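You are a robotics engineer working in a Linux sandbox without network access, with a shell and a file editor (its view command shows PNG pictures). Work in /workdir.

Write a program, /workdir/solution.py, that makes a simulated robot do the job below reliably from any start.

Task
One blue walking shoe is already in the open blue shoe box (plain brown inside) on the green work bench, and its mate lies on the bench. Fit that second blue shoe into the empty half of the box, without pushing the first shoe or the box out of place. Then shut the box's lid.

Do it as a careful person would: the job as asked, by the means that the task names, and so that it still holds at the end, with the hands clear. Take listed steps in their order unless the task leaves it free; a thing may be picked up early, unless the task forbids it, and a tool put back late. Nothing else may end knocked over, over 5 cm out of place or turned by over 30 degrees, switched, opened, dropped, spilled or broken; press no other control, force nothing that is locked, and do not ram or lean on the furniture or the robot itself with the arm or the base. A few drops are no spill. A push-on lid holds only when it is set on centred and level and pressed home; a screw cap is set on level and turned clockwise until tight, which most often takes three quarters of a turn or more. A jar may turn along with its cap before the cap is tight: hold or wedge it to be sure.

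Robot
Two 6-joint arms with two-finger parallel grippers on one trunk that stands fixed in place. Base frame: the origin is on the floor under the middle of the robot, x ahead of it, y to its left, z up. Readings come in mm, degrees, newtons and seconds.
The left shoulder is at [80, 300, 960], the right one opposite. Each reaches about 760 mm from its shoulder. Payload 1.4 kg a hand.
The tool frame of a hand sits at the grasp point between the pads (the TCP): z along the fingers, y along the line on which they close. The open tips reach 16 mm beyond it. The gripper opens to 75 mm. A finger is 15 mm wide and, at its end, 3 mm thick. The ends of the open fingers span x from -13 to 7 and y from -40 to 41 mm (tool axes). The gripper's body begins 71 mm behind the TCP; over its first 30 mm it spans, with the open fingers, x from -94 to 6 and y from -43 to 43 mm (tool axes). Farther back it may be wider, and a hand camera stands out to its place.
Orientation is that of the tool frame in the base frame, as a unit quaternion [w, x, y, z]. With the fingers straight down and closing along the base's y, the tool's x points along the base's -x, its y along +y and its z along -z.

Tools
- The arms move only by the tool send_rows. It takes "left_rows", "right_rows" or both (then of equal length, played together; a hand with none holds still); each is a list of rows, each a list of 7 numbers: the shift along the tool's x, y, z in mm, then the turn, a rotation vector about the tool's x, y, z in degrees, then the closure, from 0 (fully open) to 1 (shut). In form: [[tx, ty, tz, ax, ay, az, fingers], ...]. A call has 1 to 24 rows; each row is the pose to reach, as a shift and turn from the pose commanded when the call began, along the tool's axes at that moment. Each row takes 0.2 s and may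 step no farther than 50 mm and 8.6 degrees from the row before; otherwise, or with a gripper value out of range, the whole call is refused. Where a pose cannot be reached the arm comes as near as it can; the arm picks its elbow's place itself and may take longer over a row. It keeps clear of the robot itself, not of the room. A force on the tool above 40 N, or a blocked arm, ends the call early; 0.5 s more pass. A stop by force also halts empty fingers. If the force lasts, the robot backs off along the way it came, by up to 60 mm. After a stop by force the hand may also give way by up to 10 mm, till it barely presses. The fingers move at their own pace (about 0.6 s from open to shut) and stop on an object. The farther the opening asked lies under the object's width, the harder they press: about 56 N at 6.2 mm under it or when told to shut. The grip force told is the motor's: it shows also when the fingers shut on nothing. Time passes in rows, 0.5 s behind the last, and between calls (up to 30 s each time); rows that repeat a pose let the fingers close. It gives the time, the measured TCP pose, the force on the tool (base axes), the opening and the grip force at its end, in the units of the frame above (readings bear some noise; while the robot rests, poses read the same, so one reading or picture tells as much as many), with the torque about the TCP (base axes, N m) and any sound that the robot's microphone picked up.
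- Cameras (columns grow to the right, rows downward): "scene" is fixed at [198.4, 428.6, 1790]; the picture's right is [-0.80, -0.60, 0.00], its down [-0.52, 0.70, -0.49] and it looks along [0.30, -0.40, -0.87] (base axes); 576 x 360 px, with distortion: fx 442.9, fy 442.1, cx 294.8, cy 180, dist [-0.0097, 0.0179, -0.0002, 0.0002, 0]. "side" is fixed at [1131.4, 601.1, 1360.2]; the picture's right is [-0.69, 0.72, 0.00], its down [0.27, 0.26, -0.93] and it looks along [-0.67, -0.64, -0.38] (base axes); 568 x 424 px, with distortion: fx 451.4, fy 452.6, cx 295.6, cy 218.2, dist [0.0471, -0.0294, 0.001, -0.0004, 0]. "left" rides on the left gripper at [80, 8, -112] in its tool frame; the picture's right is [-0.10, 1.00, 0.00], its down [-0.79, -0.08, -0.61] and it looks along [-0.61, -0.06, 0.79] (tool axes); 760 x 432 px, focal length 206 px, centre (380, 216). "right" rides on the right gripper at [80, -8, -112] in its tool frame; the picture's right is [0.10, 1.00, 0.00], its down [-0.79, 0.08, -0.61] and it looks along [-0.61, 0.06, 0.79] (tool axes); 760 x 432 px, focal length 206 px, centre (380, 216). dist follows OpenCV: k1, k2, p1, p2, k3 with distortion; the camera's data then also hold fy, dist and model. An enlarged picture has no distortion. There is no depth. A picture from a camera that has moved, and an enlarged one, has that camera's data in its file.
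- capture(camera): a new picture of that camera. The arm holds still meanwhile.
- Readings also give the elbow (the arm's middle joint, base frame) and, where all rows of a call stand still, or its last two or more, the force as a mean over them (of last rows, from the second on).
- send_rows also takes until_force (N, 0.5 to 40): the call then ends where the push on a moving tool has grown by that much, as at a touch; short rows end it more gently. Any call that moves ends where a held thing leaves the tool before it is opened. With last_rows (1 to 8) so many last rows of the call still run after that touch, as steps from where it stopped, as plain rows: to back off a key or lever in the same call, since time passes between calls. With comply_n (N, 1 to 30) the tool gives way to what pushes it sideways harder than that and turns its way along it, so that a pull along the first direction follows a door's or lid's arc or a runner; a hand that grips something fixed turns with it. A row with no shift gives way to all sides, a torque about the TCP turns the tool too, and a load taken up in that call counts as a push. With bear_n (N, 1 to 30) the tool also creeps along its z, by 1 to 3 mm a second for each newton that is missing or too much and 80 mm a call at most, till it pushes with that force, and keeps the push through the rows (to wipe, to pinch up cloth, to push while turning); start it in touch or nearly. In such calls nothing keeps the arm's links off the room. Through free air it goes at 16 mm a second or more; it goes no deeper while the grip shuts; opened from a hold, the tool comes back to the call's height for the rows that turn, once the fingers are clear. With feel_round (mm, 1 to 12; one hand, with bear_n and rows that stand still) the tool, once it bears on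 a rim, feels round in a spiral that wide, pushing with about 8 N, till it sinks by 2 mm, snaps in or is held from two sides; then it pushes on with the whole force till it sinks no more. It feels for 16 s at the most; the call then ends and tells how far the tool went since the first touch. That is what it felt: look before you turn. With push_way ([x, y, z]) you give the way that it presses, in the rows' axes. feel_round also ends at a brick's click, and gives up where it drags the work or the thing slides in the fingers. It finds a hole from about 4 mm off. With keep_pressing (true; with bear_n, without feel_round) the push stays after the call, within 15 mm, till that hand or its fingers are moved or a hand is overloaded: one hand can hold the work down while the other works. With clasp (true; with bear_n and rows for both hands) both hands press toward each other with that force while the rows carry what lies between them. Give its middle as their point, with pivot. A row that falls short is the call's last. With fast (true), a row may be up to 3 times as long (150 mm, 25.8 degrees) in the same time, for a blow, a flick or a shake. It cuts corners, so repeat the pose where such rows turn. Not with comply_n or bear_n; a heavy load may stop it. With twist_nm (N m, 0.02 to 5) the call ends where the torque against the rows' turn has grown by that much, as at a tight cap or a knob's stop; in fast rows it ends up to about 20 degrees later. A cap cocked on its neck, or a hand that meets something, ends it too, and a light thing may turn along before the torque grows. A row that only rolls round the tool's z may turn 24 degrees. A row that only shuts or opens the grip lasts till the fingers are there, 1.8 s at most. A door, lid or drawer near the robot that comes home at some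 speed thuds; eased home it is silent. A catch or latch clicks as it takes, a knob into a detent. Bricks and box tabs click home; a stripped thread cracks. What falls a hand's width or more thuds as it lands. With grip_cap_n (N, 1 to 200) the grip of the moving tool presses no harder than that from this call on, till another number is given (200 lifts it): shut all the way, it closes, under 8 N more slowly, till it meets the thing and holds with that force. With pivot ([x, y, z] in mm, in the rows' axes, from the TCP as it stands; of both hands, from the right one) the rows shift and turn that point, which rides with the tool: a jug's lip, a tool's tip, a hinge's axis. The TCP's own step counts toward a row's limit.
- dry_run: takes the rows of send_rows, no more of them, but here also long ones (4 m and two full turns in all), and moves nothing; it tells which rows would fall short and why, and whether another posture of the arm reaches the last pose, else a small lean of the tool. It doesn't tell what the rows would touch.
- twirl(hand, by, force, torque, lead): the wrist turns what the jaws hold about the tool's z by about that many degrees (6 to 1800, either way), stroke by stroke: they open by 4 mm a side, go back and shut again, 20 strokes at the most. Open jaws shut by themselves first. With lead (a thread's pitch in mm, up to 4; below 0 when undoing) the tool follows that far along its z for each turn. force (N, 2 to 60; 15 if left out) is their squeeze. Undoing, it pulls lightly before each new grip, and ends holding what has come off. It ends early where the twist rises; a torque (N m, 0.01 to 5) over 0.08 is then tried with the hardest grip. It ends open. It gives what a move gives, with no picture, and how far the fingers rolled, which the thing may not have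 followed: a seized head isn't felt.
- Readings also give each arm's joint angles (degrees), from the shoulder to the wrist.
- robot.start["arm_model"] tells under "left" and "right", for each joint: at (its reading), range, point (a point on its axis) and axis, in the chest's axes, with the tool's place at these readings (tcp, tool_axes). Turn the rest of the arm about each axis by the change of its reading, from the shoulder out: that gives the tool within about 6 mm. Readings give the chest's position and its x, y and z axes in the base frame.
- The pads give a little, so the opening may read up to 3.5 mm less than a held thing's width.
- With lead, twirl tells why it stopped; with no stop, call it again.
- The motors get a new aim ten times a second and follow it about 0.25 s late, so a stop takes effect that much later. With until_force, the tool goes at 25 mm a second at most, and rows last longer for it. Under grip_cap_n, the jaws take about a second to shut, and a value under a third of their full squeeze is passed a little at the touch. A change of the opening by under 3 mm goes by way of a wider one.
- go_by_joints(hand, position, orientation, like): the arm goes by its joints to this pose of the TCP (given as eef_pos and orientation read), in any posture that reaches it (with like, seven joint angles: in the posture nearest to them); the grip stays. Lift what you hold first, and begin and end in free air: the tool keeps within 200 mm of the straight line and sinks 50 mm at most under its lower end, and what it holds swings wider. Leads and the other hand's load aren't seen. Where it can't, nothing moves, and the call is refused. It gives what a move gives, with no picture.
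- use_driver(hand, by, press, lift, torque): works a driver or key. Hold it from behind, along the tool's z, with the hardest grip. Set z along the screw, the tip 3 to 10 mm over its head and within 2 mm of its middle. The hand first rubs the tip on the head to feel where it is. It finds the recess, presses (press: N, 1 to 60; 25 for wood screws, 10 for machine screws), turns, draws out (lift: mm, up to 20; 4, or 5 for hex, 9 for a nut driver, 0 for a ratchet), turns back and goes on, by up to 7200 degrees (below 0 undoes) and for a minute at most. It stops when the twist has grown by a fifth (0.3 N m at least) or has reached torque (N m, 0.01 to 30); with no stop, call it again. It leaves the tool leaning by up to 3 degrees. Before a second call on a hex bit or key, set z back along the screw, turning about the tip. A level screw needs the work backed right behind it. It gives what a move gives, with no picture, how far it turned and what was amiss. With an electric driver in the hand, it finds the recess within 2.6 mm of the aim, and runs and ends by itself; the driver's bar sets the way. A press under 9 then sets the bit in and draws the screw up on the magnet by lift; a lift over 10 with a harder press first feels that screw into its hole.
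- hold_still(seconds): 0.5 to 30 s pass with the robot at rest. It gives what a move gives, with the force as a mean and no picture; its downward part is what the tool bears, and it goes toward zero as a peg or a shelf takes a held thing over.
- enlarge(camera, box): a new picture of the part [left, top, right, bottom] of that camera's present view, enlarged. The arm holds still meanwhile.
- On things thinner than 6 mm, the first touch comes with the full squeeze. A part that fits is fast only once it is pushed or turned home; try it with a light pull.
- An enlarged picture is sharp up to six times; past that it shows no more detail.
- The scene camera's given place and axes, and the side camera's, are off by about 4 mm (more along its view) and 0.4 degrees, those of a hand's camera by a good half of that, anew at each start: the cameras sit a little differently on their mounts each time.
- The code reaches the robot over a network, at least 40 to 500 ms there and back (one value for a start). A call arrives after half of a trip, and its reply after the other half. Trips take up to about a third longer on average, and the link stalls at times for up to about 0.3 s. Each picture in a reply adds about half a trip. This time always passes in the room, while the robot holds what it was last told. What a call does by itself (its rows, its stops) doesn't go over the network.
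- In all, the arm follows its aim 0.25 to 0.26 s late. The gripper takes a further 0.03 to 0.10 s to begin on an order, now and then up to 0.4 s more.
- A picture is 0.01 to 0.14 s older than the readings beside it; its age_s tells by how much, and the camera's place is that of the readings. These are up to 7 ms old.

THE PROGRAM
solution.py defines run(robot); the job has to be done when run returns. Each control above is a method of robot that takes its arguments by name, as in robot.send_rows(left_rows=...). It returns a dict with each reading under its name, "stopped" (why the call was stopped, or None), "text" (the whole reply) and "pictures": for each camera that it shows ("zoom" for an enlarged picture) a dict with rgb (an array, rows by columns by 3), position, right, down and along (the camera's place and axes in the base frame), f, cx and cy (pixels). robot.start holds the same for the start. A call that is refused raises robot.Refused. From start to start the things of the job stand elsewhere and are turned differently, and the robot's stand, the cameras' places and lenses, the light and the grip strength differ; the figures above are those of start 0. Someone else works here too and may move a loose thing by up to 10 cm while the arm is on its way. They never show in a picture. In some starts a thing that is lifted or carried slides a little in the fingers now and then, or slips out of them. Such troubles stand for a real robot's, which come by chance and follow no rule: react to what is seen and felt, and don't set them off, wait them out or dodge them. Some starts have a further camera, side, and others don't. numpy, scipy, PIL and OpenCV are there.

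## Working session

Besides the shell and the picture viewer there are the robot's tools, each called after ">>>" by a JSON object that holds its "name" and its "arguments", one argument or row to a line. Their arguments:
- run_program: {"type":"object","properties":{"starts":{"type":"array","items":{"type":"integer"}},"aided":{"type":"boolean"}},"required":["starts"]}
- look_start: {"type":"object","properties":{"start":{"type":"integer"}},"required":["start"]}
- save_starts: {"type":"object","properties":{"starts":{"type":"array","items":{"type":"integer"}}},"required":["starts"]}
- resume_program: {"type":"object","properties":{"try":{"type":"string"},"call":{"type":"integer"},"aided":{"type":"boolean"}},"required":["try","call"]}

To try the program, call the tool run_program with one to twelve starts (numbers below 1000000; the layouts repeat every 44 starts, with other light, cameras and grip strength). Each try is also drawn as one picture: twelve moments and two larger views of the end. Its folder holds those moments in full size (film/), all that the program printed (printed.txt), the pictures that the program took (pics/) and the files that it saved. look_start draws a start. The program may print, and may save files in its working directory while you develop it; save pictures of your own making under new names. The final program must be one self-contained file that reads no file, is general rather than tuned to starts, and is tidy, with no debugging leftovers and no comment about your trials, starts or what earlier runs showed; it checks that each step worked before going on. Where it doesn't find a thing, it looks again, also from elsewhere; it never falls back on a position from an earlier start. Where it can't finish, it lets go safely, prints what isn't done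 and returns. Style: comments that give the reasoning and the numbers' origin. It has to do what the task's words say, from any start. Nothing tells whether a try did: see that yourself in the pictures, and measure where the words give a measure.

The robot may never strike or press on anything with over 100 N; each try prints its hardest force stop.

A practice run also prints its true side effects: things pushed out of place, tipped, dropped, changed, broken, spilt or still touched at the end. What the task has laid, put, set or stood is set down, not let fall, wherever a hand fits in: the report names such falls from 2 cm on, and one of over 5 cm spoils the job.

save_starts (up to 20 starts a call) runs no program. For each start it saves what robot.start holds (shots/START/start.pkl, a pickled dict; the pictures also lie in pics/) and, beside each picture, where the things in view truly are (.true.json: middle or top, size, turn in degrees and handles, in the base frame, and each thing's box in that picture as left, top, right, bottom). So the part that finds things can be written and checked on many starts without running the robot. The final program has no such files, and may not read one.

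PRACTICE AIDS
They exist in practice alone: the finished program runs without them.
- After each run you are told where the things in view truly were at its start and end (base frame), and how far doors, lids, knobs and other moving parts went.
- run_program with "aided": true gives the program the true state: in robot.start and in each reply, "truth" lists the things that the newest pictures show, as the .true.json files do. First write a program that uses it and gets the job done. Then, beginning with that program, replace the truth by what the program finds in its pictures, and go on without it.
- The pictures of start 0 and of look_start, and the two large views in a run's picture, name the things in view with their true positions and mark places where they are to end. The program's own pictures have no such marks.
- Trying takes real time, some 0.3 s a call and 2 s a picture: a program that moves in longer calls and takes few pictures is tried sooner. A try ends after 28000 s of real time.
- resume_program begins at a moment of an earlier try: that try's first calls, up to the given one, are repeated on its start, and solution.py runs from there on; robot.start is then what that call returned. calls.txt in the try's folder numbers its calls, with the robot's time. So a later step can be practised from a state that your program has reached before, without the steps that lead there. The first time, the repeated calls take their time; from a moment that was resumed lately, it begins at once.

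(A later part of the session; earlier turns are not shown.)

```bash
cd /workdir/dev; cat src/a_geometry.py src/b_shapes.py src/c_arm.py
```

```text
"""Put the second blue shoe into the empty half of the shoe box and shut the lid.

Shapes of the box and the shoes are fitted to the camera pictures.  The same fit tells how far the
cameras and hands are from where they are read.  The shoe is pinched by the wall of its collar.  The
arms are short, so a planner chooses hand and pinch, and has the shoe turned on the bench or handed
over where no single pinch serves.  A fingertip then swings the lid over.  Units: mm and degrees.
"""
import itertools
from collections import namedtuple

import cv2
import numpy as np
from scipy import ndimage
from scipy.interpolate import CubicSpline
from scipy.spatial import ConvexHull
from scipy.spatial.transform import Rotation


class Trouble(Exception):
    """A step of the job could not be done."""


# ---------------------------------------------------------------------------------------------
# Poses: 4 x 4 matrices.  All helpers take stacks of them as well.
# ---------------------------------------------------------------------------------------------

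X, Y, Z = np.eye(3)
inverse = np.linalg.inv


def length(vectors):
    return np.linalg.norm(vectors, axis=-1)


def shift(vector):
    vector = np.asarray(vector, float)
    pose = np.tile(np.eye(4), vector.shape[:-1] + (1, 1))
    pose[..., :3, 3] = vector
    return pose


def turn(vector):
    """The pose that turns by a rotation vector."""
    vector = np.asarray(vector, float)
    pose = shift(np.zeros_like(vector))
    matrices = Rotation.from_rotvec(vector.reshape(-1, 3), degrees=True).as_matrix()
    pose[..., :3, :3] = matrices.reshape(vector.shape + (3,))
    return pose


def about(axis, angle):
    return turn(np.multiply.outer(angle, axis))


def turn_of(pose):
    return Rotation.from_matrix(pose[..., :3, :3]).as_rotvec(degrees=True)


def place_of(pose):
    return pose[..., :3, 3]


def tilt_of(pose):
    return np.degrees(np.arccos(np.clip(pose[..., 2, 2], -1, 1)))


def heading_of(pose):
    return np.degrees(np.arctan2(pose[..., 1, 0], pose[..., 0, 0]))


def apply(pose, points):
    return np.asarray(points, float) @ np.swapaxes(pose[..., :3, :3], -1, -2) + pose[..., None, :3, 3]


def turned_in_place(pose, vector):
    """The pose turned about its own origin by a rotation vector in the base's axes."""
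    return shift(place_of(pose)) @ turn(vector) @ shift(-place_of(pose)) @ pose


def between(first, last, count):
    """So many poses on the straight way from one pose to another, both included."""
    part = np.linspace(0, 1, count)
    swing = np.multiply.outer(part, turn_of(inverse(first) @ last))
    return shift(np.multiply.outer(part, place_of(last) - place_of(first))) @ first @ turn(swing)


def grid(*axes):
    return np.array(list(itertools.product(*axes)), float)


# ---------------------------------------------------------------------------------------------
# The things.  Their sizes were measured in enlarged pictures.
# ---------------------------------------------------------------------------------------------

BENCH_Z = 780.0

# Box frame: origin under its middle, x along it, the hinge on the +y side.
BOX_X, BOX_Y, BOX_H = 155.5, 111.0, 107.0       # half length, half width, height
CARD_THICKNESS = 4.0
BAND = (11.0, 36.0)                             # heights of the cream band round the blue walls
LID_DEPTH, FLAP_INSET, FLAP_DEPTH = 214.0, 6.5, 24.0
LID_BAND = (150.0, 192.0)                       # the lid's cream band, from the hinge
LID_OPEN = 150.0                                # where the hinge ends
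LID_UPRIGHT = 100.0                             # the fold's friction holds the lid from 70 to 110
LID_TIPPED = 52.0                               # well past that, so its own weight takes it home

# Shoe frame: origin under its middle, toe to +x.  Rings from the sole up to the collar's inner
# edge, each as x, half width and z at nine stations from the toe to the heel.
SHOE_RINGS = np.array([
    [[125, 113, 79, 36, -9, -53, -91, -116, -125],
     [0, 27, 42, 42.5, 35, 33.5, 34, 23, 0], [6.5, 4, 1.5, 1.5, 2, 1.5, 1, 1, 1]],
    [[125, 113, 79, 36, -9, -54, -91, -117, -125],
     [0, 27, 42, 43, 35, 33, 33.5, 22.5, 0], [16.5, 14, 11.5, 11.5, 12, 11.5, 11, 10.5, 10.5]],
    [[122, 110, 78, 36, -8, -53, -90, -114, -122],
     [0, 24.5, 39, 39.5, 32, 30.5, 31, 21, 0], [22, 20, 17.5, 17.5, 18, 17.5, 17, 16.5, 16]],
    [[103, 91, 63, 23, -19, -59, -92, -115, -122],
     [0, 20, 33.5, 37, 31.5, 30.5, 30.5, 19, 0], [45, 44.5, 42.5, 39.5, 36, 34, 35, 36, 36.5]],
    [[54, 46, 26, -2, -35, -66, -94, -114, -121],
     [0, 12, 23, 29, 30.5, 31, 28, 17.5, 0], [58.5, 56.5, 54.5, 54.5, 52, 51, 54, 57, 57.5]],
    [[-1, -5, -16, -31, -50, -72, -94, -112, -119],
     [0, 9.5, 17.5, 23, 26, 25.5, 21.5, 12.5, 0], [78, 77.5, 73.5, 69.5, 66.5, 67, 71, 76, 78]],
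    [[-5, -9, -18, -33, -50, -71, -92, -108, -114],
     [0, 8.5, 15, 20, 22.5, 22, 18, 10, 0], [76, 74.5, 70.5, 66, 63.5, 64, 68.5, 74, 76.5]],
]).transpose(0, 2, 1)
SHOE_BEND = [0.7, 1.9, 4.3, 2.7, -2.6]          # the middle line's y: a polynomial in x / 125 ...
SHOE_LEAN = 0.036                               # ... plus so much of z
SHOE_MIDDLE = np.array([0.0, 0.0, 35.0])
RING_POINTS = 32

UNKNOWN, BLUE, WHITE, DARK, CARD, ROBOT = range(6)      # what a face looks like


def on_bench(x, y, heading):
    return shift(np.stack(np.broadcast_arrays(x, y, BENCH_Z), -1)) @ about(Z, heading)


def lid_frame(box, angle):
    """Origin in the hinge's middle; the lid lies along -y, and z points out of its blue face."""
    return box @ shift([0, BOX_Y, BOX_H + 1]) @ about(-X, angle)


class Mesh:
    """Triangles with a look for either side, and their edges with the faces that meet there."""

    def __init__(self, points, quads, fronts, backs):
        self.points = np.asarray(points, float)
        self.faces = np.asarray(quads)[:, [[0, 1, 2], [0, 2, 3]]].reshape(-1, 3)
        self.front, self.back = np.repeat(fronts, 2), np.repeat(backs, 2)
        beside = {}
        for index, face in enumerate(self.faces):
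            for edge in itertools.combinations(sorted(face), 2):
                beside.setdefault(edge, []).append(index)
        self.edges = np.array(list(beside))
        self.beside = np.array([(faces[0], faces[-1]) for faces in beside.values()])

    @classmethod
    def of_panels(cls, panels):
        corners, fronts, backs = zip(*panels)
        points, index = np.unique(np.reshape(corners, (-1, 3)), axis=0, return_inverse=True)
        return cls(points, index.reshape(-1, 4), fronts, backs)


def shoe_surface():
    """The right shoe as rings of points, from the bottom up."""
    closed = np.concatenate([SHOE_RINGS, (SHOE_RINGS * [1, -1, 1])[:, -2::-1]], axis=1)
    stations = np.linspace(0, 1, closed.shape[1])
    rings = CubicSpline(stations, closed, axis=1, bc_type="periodic")(np.arange(RING_POINTS) / RING_POINTS)
    upper = CubicSpline(np.arange(4), rings[2:6])(np.linspace(0, 3, 8))
    rings = np.concatenate([rings[:2], upper, rings[6:]])
    rings[..., 1] += np.polyval(SHOE_BEND, rings[..., 0] / 125) + SHOE_LEAN * rings[..., 2]
    return rings


def shoe_mesh(rings):
    n = RING_POINTS
    sole = [(i, n - 1 - i, n - 2 - i, i + 1) for i in range(n // 2 - 1)]
    sides = [(j + i, j + (i + 1) % n, j + n + (i + 1) % n, j + n + i)
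             for j in range(0, n * (len(rings) - 1), n) for i in range(n)]
    fronts = [WHITE] * (len(sole) + 2 * n) + [BLUE] * (len(sides) - 2 * n)
    return Mesh(rings.reshape(-1, 3), sole + sides, fronts, [DARK] * len(fronts))


def box_mesh():
    corners = [(-BOX_X, -BOX_Y), (BOX_X, -BOX_Y), (BOX_X, BOX_Y), (-BOX_X, BOX_Y)]
    heights = (0, *BAND, BOX_H)
    panels = [([(*corner, 0) for corner in corners[::-1]], BLUE, CARD)]
    for a, b in zip(corners, corners[1:] + corners[:1]):
        for low, high, look in zip(heights, heights[1:], (BLUE, WHITE, BLUE)):
            panels.append(([(*a, low), (*b, low), (*b, high), (*a, high)], look, CARD))
    return Mesh.of_panels(panels)


def lid_mesh():
    x, y = BOX_X - FLAP_INSET, -LID_DEPTH
    panels = [([(-x, y, -FLAP_DEPTH), (x, y, -FLAP_DEPTH), (x, y, 0), (-x, y, 0)], CARD, CARD)]
    depths = (0, *LID_BAND, LID_DEPTH)
    for near, far, look in zip(depths, depths[1:], (BLUE, WHITE, BLUE)):
        panels.append(([(-BOX_X, -far, 0), (BOX_X, -far, 0), (BOX_X, -near, 0), (-BOX_X, -near, 0)], look, CARD))
    return Mesh.of_panels(panels)


SHOE_SURFACE = shoe_surface()
RIGHT_SHOE = shoe_mesh(SHOE_SURFACE)
LEFT_SHOE = shoe_mesh(SHOE_SURFACE[:, ::-1] * [1, -1, 1])
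BOX, LID = box_mesh(), lid_mesh()

# For clearances, things at rest are blocks (low corner, high corner) and moving ones are balls.
WALL_BLOCKS = [((-BOX_X, -BOX_Y, 0), (BOX_X, CARD_THICKNESS - BOX_Y, BOX_H)),
               ((-BOX_X, BOX_Y - CARD_THICKNESS, 0), (BOX_X, BOX_Y, BOX_H)),
               ((-BOX_X, -BOX_Y, 0), (CARD_THICKNESS - BOX_X, BOX_Y, BOX_H)),
               ((BOX_X - CARD_THICKNESS, -BOX_Y, 0), (BOX_X, BOX_Y, BOX_H))]
LID_BLOCKS = [((-BOX_X, -LID_DEPTH, -2), (BOX_X, 0, 2)),
              ((-BOX_X, -LID_DEPTH, -FLAP_DEPTH), (BOX_X, FLAP_INSET - LID_DEPTH, 0))]
SHOE_BLOCKS = [((-125, -35, 0), (5, 33, 78)), ((0, -44, 0), (125, 44, 40)), ((0, -30, 0), (80, 30, 66))]
SHOE_BALLS = np.concatenate([
    np.c_[SHOE_SURFACE[1, :, :2] * [0.93, 0.8], np.full((RING_POINTS, 2), 9.0)],
    [(-95, 0, 48, 30), (-60, 0, 36, 33), (-15, 0, 42, 35), (25, 0, 35, 35), (60, 0, 29, 29), (95, 3, 25, 24)]])


# ---------------------------------------------------------------------------------------------
# The arms.  Lengths and ranges are those of robot.start["arm_model"].  A posture is six angles,
# counted alike for both arms: swing, shoulder, elbow, wrist pitch, wrist yaw and roll.
# ---------------------------------------------------------------------------------------------

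SIDE = {"left": 1, "right": -1}
OTHER = {"left": "right", "right": "left"}
SHOULDER_OUT, UPPER_ARM, FOREARM, WRIST = 20.0, 264.0, 252.2, 74.0
ELBOW_STRAIGHT = 13.76
WRIST_TO_TCP = np.array([44.0, 0.0, 166.3])
# The elbow stops 14 degrees short of straight, where small steps would need large swings.
LOWEST = np.array([-120, -70, ELBOW_STRAIGHT + 14, -88, -88, -118])
HIGHEST = np.array([120, 118, 175, 88, 88, 118])
# Roughly how far the hand travels for a degree of each joint.
MM_PER_DEGREE = np.array([8.0, 8.0, 6.5, 4.5, 3.5, 2.5])
FULL_GAP = 75.0

# Balls (x, y, z, radius) that cover the hand, in the tool frame.  A finger is a wedge that widens
# toward -x; its y counts outward from its pad.
FINGER_BALLS = np.array([(x, y, z, radius) for z, y, radius, xs in (
    (13, 1.5, 3.5, (-8, 1)), (2, 3, 5, (-13, -1)), (-12, 5, 6.5, (-24, -12, -1)),
    (-27, 8, 9, (-37, -20, -4)), (-45, 12, 12, (-52, -30, -6)), (-60, 13, 13, (-80, -56, -32, -6))) for x in xs])
BODY_BALLS = np.array([(x, y, -68, 13) for x in (-81, -56, -32, -6) for y in (-30, 30)]
                      + [(-84, 0, -88, 18), (-8, 0, -68, 15)]
                      + [(-44, 0, z, 31) for z in (-95, -120, -145, -175)]
                      + [(x, 0, -120, 8) for x in range(-4, 70, 14)])       # the camera's stalk
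FINGERS = 2 * len(FINGER_BALLS)         # an arm's balls begin with so many for the fingers,
HAND = FINGERS + len(BODY_BALLS) + 1    # and with so many for the whole hand and its camera
FOOT_BALLS = np.array([(0, 0, -60, 42), (15, 0, 0, 48)])        # about arm_base
SHOULDERS_FRONT = 170.0
TRUNK_BLOCKS = [((-100, -430, 0), (170, 430, 875)), ((-65, -30, 0), (0, 30, 2000))]    # beam and mast


def arm_base(hand):
    return np.array([60.0, 300.0 * SIDE[hand], 960.0])


def arm_frames(hand, posture):
    """Poses of the shoulder, the elbow, the wrist's pitch and yaw joints, and the tool."""
    swing, lift, bend, pitch, yaw, roll = np.moveaxis(np.asarray(posture, float), -1, 0)
    shoulder = shift(arm_base(hand)) @ about(Z, swing) @ shift(SHOULDER_OUT * X) @ about(Y, lift)
    elbow = shoulder @ shift(UPPER_ARM * Z) @ about(Y, bend - ELBOW_STRAIGHT)
    wrist = elbow @ shift(FOREARM * Z) @ about(Y, pitch + ELBOW_STRAIGHT)
    palm = wrist @ shift(WRIST * Z)
    return shoulder, elbow, wrist, palm, palm @ about(-X, yaw) @ about(Z, roll) @ shift(WRIST_TO_TCP)


def tool_of(hand, posture):
    return arm_frames(hand, posture)[-1]


def posture_for(hand, tool):
    """The elbow-up posture for a tool pose.  Out of reach, the elbow comes out straight."""
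    axes = tool[..., :3, :3]
    x, y, z = np.moveaxis(place_of(tool) - axes @ WRIST_TO_TCP - arm_base(hand), -1, 0)
    swing = np.arctan2(y, x)
    axes = about(-Z, np.degrees(swing))[..., :3, :3] @ axes
    yaw = np.arcsin(np.clip(axes[..., 1, 2], -1, 1))
    roll = np.arctan2(axes[..., 1, 0], axes[..., 1, 1])
    slope = np.arctan2(axes[..., 0, 2], axes[..., 2, 2]) % (2 * np.pi)
    out, up = np.hypot(x, y) - SHOULDER_OUT - WRIST * np.sin(slope), z - WRIST * np.cos(slope)
    cosine = (out ** 2 + up ** 2 - UPPER_ARM ** 2 - FOREARM ** 2) / (2 * UPPER_ARM * FOREARM)
    bend = np.arccos(np.clip(cosine, -1, 1))
    lift = np.arctan2(out, up) - np.arctan2(FOREARM * np.sin(bend), UPPER_ARM + FOREARM * np.cos(bend))
    bend = bend + np.radians(ELBOW_STRAIGHT)
    return np.degrees(np.stack([swing, lift, bend, slope - lift - bend, yaw, roll], -1))


def slack_of(posture):
    """Degrees left to the nearest limit.  Near straight, the elbow's gain little reach, so count less."""
    return np.minimum((posture - LOWEST) * [1, 1, 0.45, 1, 1, 1], HIGHEST - posture).min(-1)


def travel(first, last):
    return length((last - first) * MM_PER_DEGREE)


def moved_balls(pose, balls):
    centres = apply(pose, balls[:, :3])
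    return np.concatenate([centres, np.broadcast_to(balls[:, 3:], centres.shape[:-1] + (1,))], -1)


def hand_balls(hand, gap):
    finger = FINGER_BALLS + [0, gap / 2, 0, 0]
    fingers = np.stack([finger, finger * [1, -1, 1, 1]], 1).reshape(-1, 4)
    return np.concatenate([fingers, BODY_BALLS, [(90, 8 * SIDE[hand], -119, 17)]])


def arm_balls(hand, posture, gap):
    """Balls that cover a whole arm, in the base frame."""
    shoulder, elbow, _, palm, tool = arm_frames(hand, posture)
    upper_arm = np.array([(0, 0, 110, 34), (0, 0, 180, 34), (0, 0, UPPER_ARM, 50)])
    forearm = np.array([(-45, 0, 45, 42), (-35, 0, 105, 30), (-23, 0, 155, 30), (-11, 0, 205, 32), (0, 0, FOREARM, 44)])
    yaw_motor = np.array([(-60.0, 0, -4, 41)])
    return np.concatenate([moved_balls(tool, hand_balls(hand, gap)), moved_balls(palm, yaw_motor),
                           moved_balls(elbow, forearm), moved_balls(shoulder, upper_arm)], -2)
```

```bash
cd /workdir/dev; cat src/d_vision.py
```

```text
# ---------------------------------------------------------------------------------------------
# Pictures, and the outlines that things ought to have in them
# ---------------------------------------------------------------------------------------------

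def soft_step(value):
    return 0.5 + 0.5 * np.tanh(value)


def hues_of(rgb):
    """Logarithms of blue over red, green over red and brightness: shade changes only the last."""
    logs = np.log(cv2.GaussianBlur(rgb.astype(np.float32), (0, 0), 0.8) + 10)
    return np.dstack([logs[..., 2] - logs[..., 0], logs[..., 1] - logs[..., 0], logs.mean(2)])


def colour_cast(picture):
    """A camera's tint, from the floor, walls and robot that fill the lighter half of a whole picture."""
    hues = hues_of(picture["rgb"])[::4, ::4].reshape(-1, 3)
    light = hues[hues[:, 2] > np.median(hues[:, 2])]
    return np.clip(np.percentile(light, 65, axis=0), [-0.22, -0.08, 0], [0.08, 0.06, 0])


class View:
    """One picture, free of distortion, with maps of how blue and how card-like its pixels are."""

    def __init__(self, camera, picture, cast, carrier):
        self.camera, self.focal = camera, picture["f"]
        self.centre = np.array([picture["cx"], picture["cy"]]) - 0.5
        pose = shift(picture["position"])
        pose[:3, :3] = Rotation.from_matrix(np.c_[picture["right"], picture["down"], picture["along"]]).as_matrix()
        self.pose, self.mount = pose, inverse(carrier) @ pose
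        rgb = np.ascontiguousarray(picture["rgb"])
        if picture.get("dist") is not None:
            lens, ideal = ([[self.focal, 0, self.centre[0]], [0, fy, self.centre[1]], [0, 0, 1]]
                           for fy in (picture["fy"], self.focal))
            rgb = cv2.undistort(rgb, np.array(lens), np.array(picture["dist"], float), None, np.array(ideal))
        self.size = np.array(rgb.shape[1::-1])
        blue_red, green_red, light = np.moveaxis(hues_of(rgb) - cast, -1, 0)
        # Against the cast, blue things lie near +0.45 in blue over red; card near -0.28, and near -0.11
        # in green over red, where the bench is over 0 and wood under -0.25.
        blue = soft_step((blue_red - 0.2) / 0.09)
        card = soft_step((-0.09 - blue_red) / 0.06) * soft_step((0.11 - np.abs(green_red + 0.12)) / 0.03)
        self.maps = np.dstack([blue, card, blue_red, 1.5 * green_red, 0.5 * light]).astype(np.float32)

    @property
    def eye(self):
        return place_of(self.pose)

    def depth(self, points):
        return (points - self.eye) @ self.pose[:3, 2]

    def project(self, points):
        local = (points - self.eye) @ self.pose[:3, :3]
        return self.centre + self.focal * local[..., :2] / np.maximum(local[..., 2:], 1)

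    def rays(self, pixels):
        return np.c_[(pixels - self.centre) / self.focal, np.ones(len(pixels))] @ self.pose[:3, :3].T

    def shows(self, pixels, border=6):
        return ((pixels > border) & (pixels < self.size - border)).all(-1)

    def sample(self, pixels):
        pixels = np.clip(pixels, -9, 9999).astype(np.float32)
        return np.dstack([cv2.remap(self.maps[..., part], pixels, None, cv2.INTER_LINEAR,
                                    borderMode=cv2.BORDER_REPLICATE) for part in (slice(0, 2), slice(2, 5))])


def first_hits(eye, rays, things):
    """The depth at which each ray first meets one of the (mesh, pose) pairs, and the look there."""
    depths, looks = np.full(len(rays), np.inf), np.full(len(rays), UNKNOWN)
    rays = rays.astype(np.float32)
    for mesh, pose in things:
        a, b, c = (apply(pose, mesh.points) - eye).astype(np.float32)[mesh.faces.T]
        normal = np.cross(b - a, c - a)
        offset = (normal * a).sum(1)
        inside = np.ones((len(rays), len(a)), bool)
        for p, q in ((a, b), (b, c), (c, a)):
            inside &= rays @ (np.cross(p, q - p).T * np.sign(offset)) > 0
        ray, face = np.nonzero(inside)
        depth = offset[face] / (rays[ray] * normal[face]).sum(1)
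        np.minimum.at(depths, ray, depth)
        nearest = depth <= depths[ray]
        looks[ray[nearest]] = np.where(offset < 0, mesh.front, mesh.back)[face[nearest]]
    return depths, looks


def ball_hits(eye, rays, balls):
    """The depth at which each ray first meets a ball, leaving out those of the camera's own mount."""
    balls = balls[length(balls[:, :3] - eye) > balls[:, 3] + 25]
    centres = balls[:, :3] - eye
    along = (rays / length(rays)[:, None]) @ centres.T
    reach = balls[:, 3] + 0.008 * length(centres)       # a fixed camera sees the arm a little off
    hit = (along > 0) & ((centres ** 2).sum(1) - along ** 2 < reach ** 2)
    return np.where(hit, along - balls[:, 3], np.inf).min(1, initial=np.inf) / length(rays)


def outline_of(view, mesh, pose, things, spacing, aside):
    """Points on the visible edges of a thing: their places, their normals in the picture, and the
    looks that lie so many pixels to either side."""
    points = apply(pose, mesh.points)
    a, b, c = points[mesh.faces.T]
    looks = np.where((np.cross(b - a, c - a) * (a - view.eye)).sum(1) < 0, mesh.front, mesh.back)
    one, other = mesh.beside.T
    first, last = points[mesh.edges[(one == other) | (looks[one] != looks[other])].T]
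    # Cut the edges into short pieces, then keep those that fall at even steps in the picture.
    pieces = np.ceil(length(last - first) / 3).astype(int)
    edge = np.repeat(np.arange(len(pieces)), pieces)
    step = ((last - first) / pieces[:, None])[edge]
    places = first[edge] + step * (np.arange(len(edge)) - (np.cumsum(pieces) - pieces)[edge] + 0.5)[:, None]
    pixels = view.project(places)
    tangents = view.project(places + step) - pixels
    spans = length(tangents) * (view.shows(pixels) & (view.depth(places) > 25))
    keep = np.diff(np.floor(np.cumsum(spans) / spacing), prepend=0) > 0
    places, pixels = places[keep], pixels[keep]
    normals = tangents[keep, ::-1] * [1, -1] / spans[keep, None]
    rays = view.rays(np.concatenate([pixels, pixels - aside * normals, pixels + aside * normals]))
    depths, sides = (part.reshape(3, -1) for part in first_hits(view.eye, rays, things))
    keep = (depths[0] > view.depth(places) - 3) & ((sides[1] != sides[2]) | (sides[1] == CARD))
    return places[keep], normals[keep], sides[1:, keep].T


def edge_evidence(before, after, sides):
    """From 0 to 1: how well pairs of samples, a row for each edge point, show the expected edge."""
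    change = after - before
    contrast = np.tanh((change[..., 2:] ** 2).sum(-1) / 0.15 ** 2)

    def toward(look):
        return ((sides[:, 1] == look).astype(np.float32) - (sides[:, 0] == look))[:, None]

    card = np.where(sides[:, :1] == CARD, before[..., 1], 1) * np.where(sides[:, 1:] == CARD, after[..., 1], 1)
    return np.select(
        [toward(BLUE) != 0, (sides == CARD).any(1)[:, None], toward(WHITE) != 0],
        [np.clip(1.4 * toward(BLUE) * change[..., 0], 0, 1), 0.9 * card * contrast,
         0.6 * contrast * (toward(WHITE) * change[..., 4] > 0) * (1 - np.abs(change[..., 0]))])


# ---------------------------------------------------------------------------------------------
# What is where
# ---------------------------------------------------------------------------------------------

MESHES = {"box": BOX, "lid": LID, "first": LEFT_SHOE, "shoe": RIGHT_SHOE}

# How far each part may be from where it is thought to be: three shifts and three turns, in its axes.
SPREADS = {
    "scene": (4, 4, 4, 0.25, 0.25, 0.25), "side": (4, 4, 4, 0.25, 0.25, 0.25),
    "left": (4, 4, 4, 2.8, 2.8, 2.8), "right": (4, 4, 4, 2.8, 2.8, 2.8),
    "box": (8, 8, 0, 0, 0, 2.5), "lid": (0, 0, 0, 3, 0, 0), "first": (3, 3, 0, 0, 0, 1), "shoe": (8, 8, 0, 0, 0, 4)}
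HELD_SPREAD = (4, 3, 4, 5, 5, 5)
TUMBLED_SPREAD = (8, 8, 8, 10, 6, 6)
BENCH_CELLS = np.arange(100, 950, 10), np.arange(-750, 750, 10)


def nudge(six):
    return shift(six[:3]) @ turn(six[3:])


class World:
    """The poses of things, hands and cameras, each in the frame of what carries it.

    A hand's or a fixed camera's own pose is its error against its reading.
    """

    def __init__(self):
        self.read = {}          # tool poses and fixed cameras' places as the robot tells them
        self.postures, self.gaps = {}, {}
        self.own = {name: np.eye(4) for name in ("scene", "side", "left", "right")}
        self.carrier = {"lid": "box", "first": "box"}
        self.inside = self.bare = None
        self.random = np.random.default_rng(0)

    def pose(self, name):
        if name in self.carrier:
            return self.pose(self.carrier[name]) @ self.own[name]
        return self.read.get(name, np.eye(4)) @ self.own[name]

    def things(self, but=()):
        return {name: (mesh, self.pose(name)) for name, mesh in MESHES.items() if name in self.own and name not in but}

    @property
    def lid_angle(self):
        return (np.degrees(np.arctan2(self.own["lid"][1, 2], self.own["lid"][1, 1])) + 90) % 360 - 90

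    @lid_angle.setter
    def lid_angle(self, angle):
        self.own["lid"] = lid_frame(np.eye(4), angle)

    def arm(self, hand):
        return arm_balls(hand, self.postures[hand], self.gaps[hand])

    def robot(self):
        """Both arms' balls, with those of the hands where the hands truly are."""
        parts = []
        for hand in SIDE:
            balls = moved_balls(self.pose(hand), hand_balls(hand, self.gaps[hand]))
            parts += [balls, self.arm(hand)[len(balls):]]
        return np.concatenate(parts)

    def aim(self, views):
        for view in views:
            view.pose = self.pose(view.camera) @ view.mount

    def spread(self, name):
        if name == "shoe" and name in self.carrier:
            return HELD_SPREAD
        if name == "shoe" and tilt_of(self.own[name]) > 0.01:
            return TUMBLED_SPREAD
        return SPREADS[name]

    def edges(self, views):
        """For each view and thing: its visible edge points in its own frame, normals and sides."""
        self.aim(views)
        things, robot = self.things(), self.robot()
        for view, (name, (mesh, pose)) in itertools.product(views, things.items()):
            places, normals, sides = outline_of(view, mesh, pose, things.values(), 7, 1.5)
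            seen = ball_hits(view.eye, view.rays(view.project(places)), robot) > view.depth(places)
            if seen.any():
                yield view, name, apply(inverse(pose), places[seen]), normals[seen], sides[seen]

    def fit(self, views):
        """Moves things, hands and cameras till the outlines lie on the edges in all the pictures.

        Gives, for each camera and thing, the evidence at each point of the outline that is in view.
        """
        cameras = sorted({view.camera for view in views})
        names = cameras + list(self.things())
        spreads = np.array([self.spread(name) for name in names], float)
        free = spreads > 0
        owner = np.nonzero(free)[0]
        expected = {name: np.eye(4) if name in cameras else self.own[name] for name in names}

        def adopt(unknowns):
            """The unknowns count in spreads.  A held shoe turns about the pinch."""
            moves = np.zeros_like(spreads)
            moves[free] = unknowns * spreads[free]
            for name, move in zip(names, map(nudge, moves)):
                self.own[name] = move @ expected[name] if self.carrier.get(name) in SIDE else expected[name] @ move
            self.aim(views)

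        def across(unknowns):
            adopt(unknowns)
            return np.concatenate([(view.project(apply(self.pose(name), places)) * normals).sum(1)
                                   for view, name, places, normals, _ in edges])

        unknowns = np.zeros(len(owner))
        # Each round looks for the edges in a narrower band round the outlines.
        for reach, wide, narrow in ((60, 0.6, 0.25), (36, 0.35, 0.12), (16, 0.12, 0.03), (9, 0.03, 0.01)):
            adopt(unknowns)
            edges = list(self.edges(views))
            if not edges:
                return {}
            offsets = np.arange(-reach, reach + 1.0)
            evidence, blur = [], []
            for view, name, places, normals, sides in edges:
                places = apply(self.pose(name), places)
                steps = np.arange(-reach - 1.5, reach + 2)[:, None]
                strip = view.sample(view.project(places)[:, None] + steps * normals[:, None])
                evidence.append(edge_evidence(strip[:, :-3], strip[:, 3:], sides))
                blur.append(np.hypot(1.0, view.focal / view.depth(places)))     # a pixel, and 1 mm of shape
            evidence, blur = np.concatenate(evidence), np.concatenate(blur)
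            here = across(unknowns)
            slopes = np.stack([across(unknowns + 0.01 * one) - here for one in np.eye(len(owner))], 1) / 0.01
            change = np.zeros(len(owner))
            if reach > 30:
                for index, name in enumerate(names):
                    if name in SIDE:
                        change[owner == index] = self.best_guess(evidence, slopes[:, owner == index], wide / 0.6)
            for scale in np.geomspace(wide, narrow, 7):
                sigma = np.hypot(scale * length(slopes), blur)[:, None]
                nearby = evidence * np.exp(-0.5 * ((offsets - (slopes @ change)[:, None]) / sigma) ** 2)
                mass = nearby.sum(1) + 1e-9
                # Neighbouring points err alike, so each counts as a third of a measurement.
                weighted = slopes.T * (mass / (mass + 0.6) / sigma[:, 0] ** 2 / 3)
                change = np.linalg.solve(weighted @ slopes + np.eye(len(owner)),
                                         weighted @ (nearby @ offsets / mass) - unknowns)
            unknowns = unknowns + change
        adopt(unknowns)
        found = np.split(nearby.max(1), np.cumsum([len(edge[2]) for edge in edges])[:-1])
        return {(view.camera, name): part for (view, name, *_), part in zip(edges, found)}

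    def best_guess(self, evidence, slopes, scale):
        """A hand may be off so far that edges get mixed up, so many guesses at its error are tried."""
        moved = np.flatnonzero(length(slopes) > 0.5)
        table = ndimage.gaussian_filter1d(ndimage.maximum_filter1d(evidence[moved], 5, axis=1), 2.5, axis=1)
        table[:, [0, -1]] = table.mean(1, keepdims=True)
        best = np.zeros((1, slopes.shape[1]))
        for step in (1.0, 0.35, 0.15):
            guesses = self.random.choice(best, 1200) + scale * step * self.random.normal(size=(1200, best.shape[1]))
            columns = np.rint(slopes[moved] @ guesses.T + table.shape[1] // 2).clip(0, table.shape[1] - 1)
            score = np.take_along_axis(table, columns.astype(int), 1).sum(0) - (guesses ** 2).sum(1)
            best = guesses[np.argsort(-score)[:20]]
        return best[0]

    def hiding(self, view, but):
        """Coarse maps of a view: the depth of what is known to be there, and where that is blue."""
        columns, rows = np.meshgrid(*(np.arange(2, size, 4) for size in view.size))
        rays = view.rays(np.c_[columns.ravel(), rows.ravel()])
        depths, looks = first_hits(view.eye, rays, self.things(but).values())
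        depths = np.minimum(depths, ball_hits(view.eye, rays, self.robot()))
        blue = cv2.dilate((looks == BLUE).reshape(rows.shape).astype(np.uint8), np.ones((3, 3), np.uint8))
        return depths.reshape(rows.shape), blue > 0

    def sweep(self, view, parts, turns, places, but):
        """Scores of a group of (mesh, pose) parts, for each of these turns at each of these places."""
        hidden_from, taken = self.hiding(view, but)
        scores = np.zeros((len(turns), len(places)))
        # An outline changes little with the place, so one serves all places that lie in much the same direction.
        size = 0.3 * length(places.mean(0) - view.eye)
        cells = np.unique(np.floor(places / size), axis=0, return_inverse=True)[1].ravel()
        for cell, (index, turned) in itertools.product(np.unique(cells), enumerate(turns)):
            members = np.flatnonzero((cells == cell) & view.shows(view.project(places)) & (view.depth(places) > 80))
            if not len(members):
                continue
            middle = places[members].mean(0)
            mm = view.focal / view.depth(middle)
            things = [(mesh, shift(middle) @ turned @ pose) for mesh, pose in parts]
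            outlines = [outline_of(view, mesh, pose, things, 16 * mm, 8 * mm) for mesh, pose in things]
            points, normals, sides = map(np.concatenate, zip(*outlines))
            if not len(points):
                continue
            points = points[:, None] + places[members] - middle
            pixels = view.project(points)
            evidence = edge_evidence(*(view.sample(pixels + way * 8 * mm * normals[:, None]) for way in (-1, 1)), sides)
            column, row = np.moveaxis(np.clip(pixels // 4, 0, np.array(taken.shape[::-1]) - 1).astype(int), -1, 0)
            seen = view.shows(pixels) & (view.depth(points) < hidden_from[row, column] + 15) & ~taken[row, column]
            scores[index, members] = ((evidence - 0.15) * seen).sum(0)
        return scores

    def candidates(self, views, parts, turns, places, but, count):
        """The best few poses of a sweep through all views, no two of them alike."""
        self.aim(views)
        scores = sum(self.sweep(view, parts, turns, places, but) for view in views)
        for _ in range(count):
            index, place = np.unravel_index(np.argmax(scores), scores.shape)
            if scores[index, place] <= 0:
                return
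            yield shift(places[place]) @ turns[index]
            alike = length(turn_of(inverse(turns[index]) @ turns)) < 25
            scores[np.ix_(alike, length(places - places[place]) < 45)] = 0

    def best_fit(self, views, name, poses, judged):
        """Fits from each of these poses of one thing, and keeps the fit that explains most edges."""
        before, best = dict(self.own), (-np.inf, dict(self.own), {})
        for pose in list(poses):
            self.own = {**before, name: pose}
            found = self.fit(views)
            score = sum((part - 0.3).sum() for (_, thing), part in found.items() if thing in judged)
            if score > best[0]:
                best = score, self.own, found
        self.own = best[1]
        return best[2]

    def find_box(self, views):
        """Searches all the bench within the arms' reach for the box."""
        if "lid" not in self.own:
            self.lid_angle = LID_OPEN
        self.own.setdefault("first", shift([0, BOX_Y / 2 - 2, CARD_THICKNESS]))
        self.own.setdefault("box", shift(np.zeros(3)))
        places = grid(np.arange(280, 860, 16), np.arange(-560, 560, 16), [BENCH_Z])
        parts = [(BOX, np.eye(4)), (LID, self.own["lid"]), (LEFT_SHOE, self.own["first"])]
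        group = ("box", "lid", "first")
        poses = self.candidates(views, parts, about(Z, np.arange(0, 360, 6)), places, group, 4)
        return self.best_fit(views, "box", poses, group)

    def find_shoe(self, views):
        """Searches the bench for the loose shoe, standing on its sole."""
        places = grid(np.arange(220, 860, 10), np.arange(-700, 700, 10), [BENCH_Z])
        in_box = np.abs(apply(inverse(self.pose("box")), places))
        places = places[(in_box[:, 0] > BOX_X + 25) | (in_box[:, 1] > BOX_Y + 25)]
        poses = self.candidates(views, [(RIGHT_SHOE, np.eye(4))], about(Z, np.arange(0, 360, 10)), places, ("shoe",), 4)
        return self.best_fit(views, "shoe", poses, ("shoe",))

    def find_lid(self, views, expected):
        """Searches the lid's whole swing for it."""
        box = self.pose("box")
        lids = lid_frame(box, np.arange(0, LID_OPEN + 1, 3))
        hinge = place_of(lids[:1])
        poses = list(self.candidates(views, [(LID, np.eye(4))], shift(-hinge) @ lids, hinge, ("lid",), 3))
        return self.best_fit(views, "lid", inverse(box) @ [lid_frame(box, expected), *poses], MESHES)

    def map_bench(self, view):
        """Maps how far each cell lies inside the bench's edge, and whether it is bare."""
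        self.aim([view])
        points, shape = grid(*BENCH_CELLS, [BENCH_Z]), (len(BENCH_CELLS[0]), len(BENCH_CELLS[1]))
        pixels = view.project(points)
        rays = view.rays(pixels)
        nearest = np.minimum(first_hits(view.eye, rays, self.things().values())[0], ball_hits(view.eye, rays, self.robot()))
        hidden = ndimage.binary_dilation(((nearest < view.depth(points)) | ~view.shows(pixels)).reshape(shape), iterations=2)
        blue_red, green_red = np.moveaxis(view.sample(pixels.reshape(*shape, 2))[..., 2:4] / [1, 1.5], -1, 0)
        green = ndimage.median_filter(green_red - np.maximum(blue_red, 0), 3) > 0.025
        # The top is convex, so it goes on behind the work wherever there is green all round.
        known = np.argwhere(ndimage.binary_opening(green & ~hidden, np.ones((4, 4))))
        feet = [apply(self.pose("box"), BOX.points), apply(self.pose("shoe"), 0.7 * SHOE_SURFACE[0])]
        hull = cv2.convexHull(np.concatenate([known, *map(bench_cell, feet)])[:, ::-1].astype(np.int32))
        top = cv2.fillConvexPoly(np.zeros(shape, np.uint8), hull, 1) > 0
        self.inside = 10 * (ndimage.distance_transform_edt(top) - ndimage.distance_transform_edt(~top))
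        self.bare = 1.0 * (top & (green | hidden))


def bench_cell(points):
    return (points[..., :2] - [BENCH_CELLS[0][0], BENCH_CELLS[1][0]]) / 10


def read_map(bench_map, points):
    return ndimage.map_coordinates(bench_map, np.moveaxis(bench_cell(points), -1, 0), order=1, mode="nearest")


def agreement(found, things, cameras=None):
    """The mean evidence along the outlines of these things; nothing if too little of them is in view."""
    parts = [part for (camera, thing), part in found.items() if thing in things and camera in (cameras or (camera,))]
    return sum(part.sum() for part in parts) / max(sum(map(len, parts)), 20)
```

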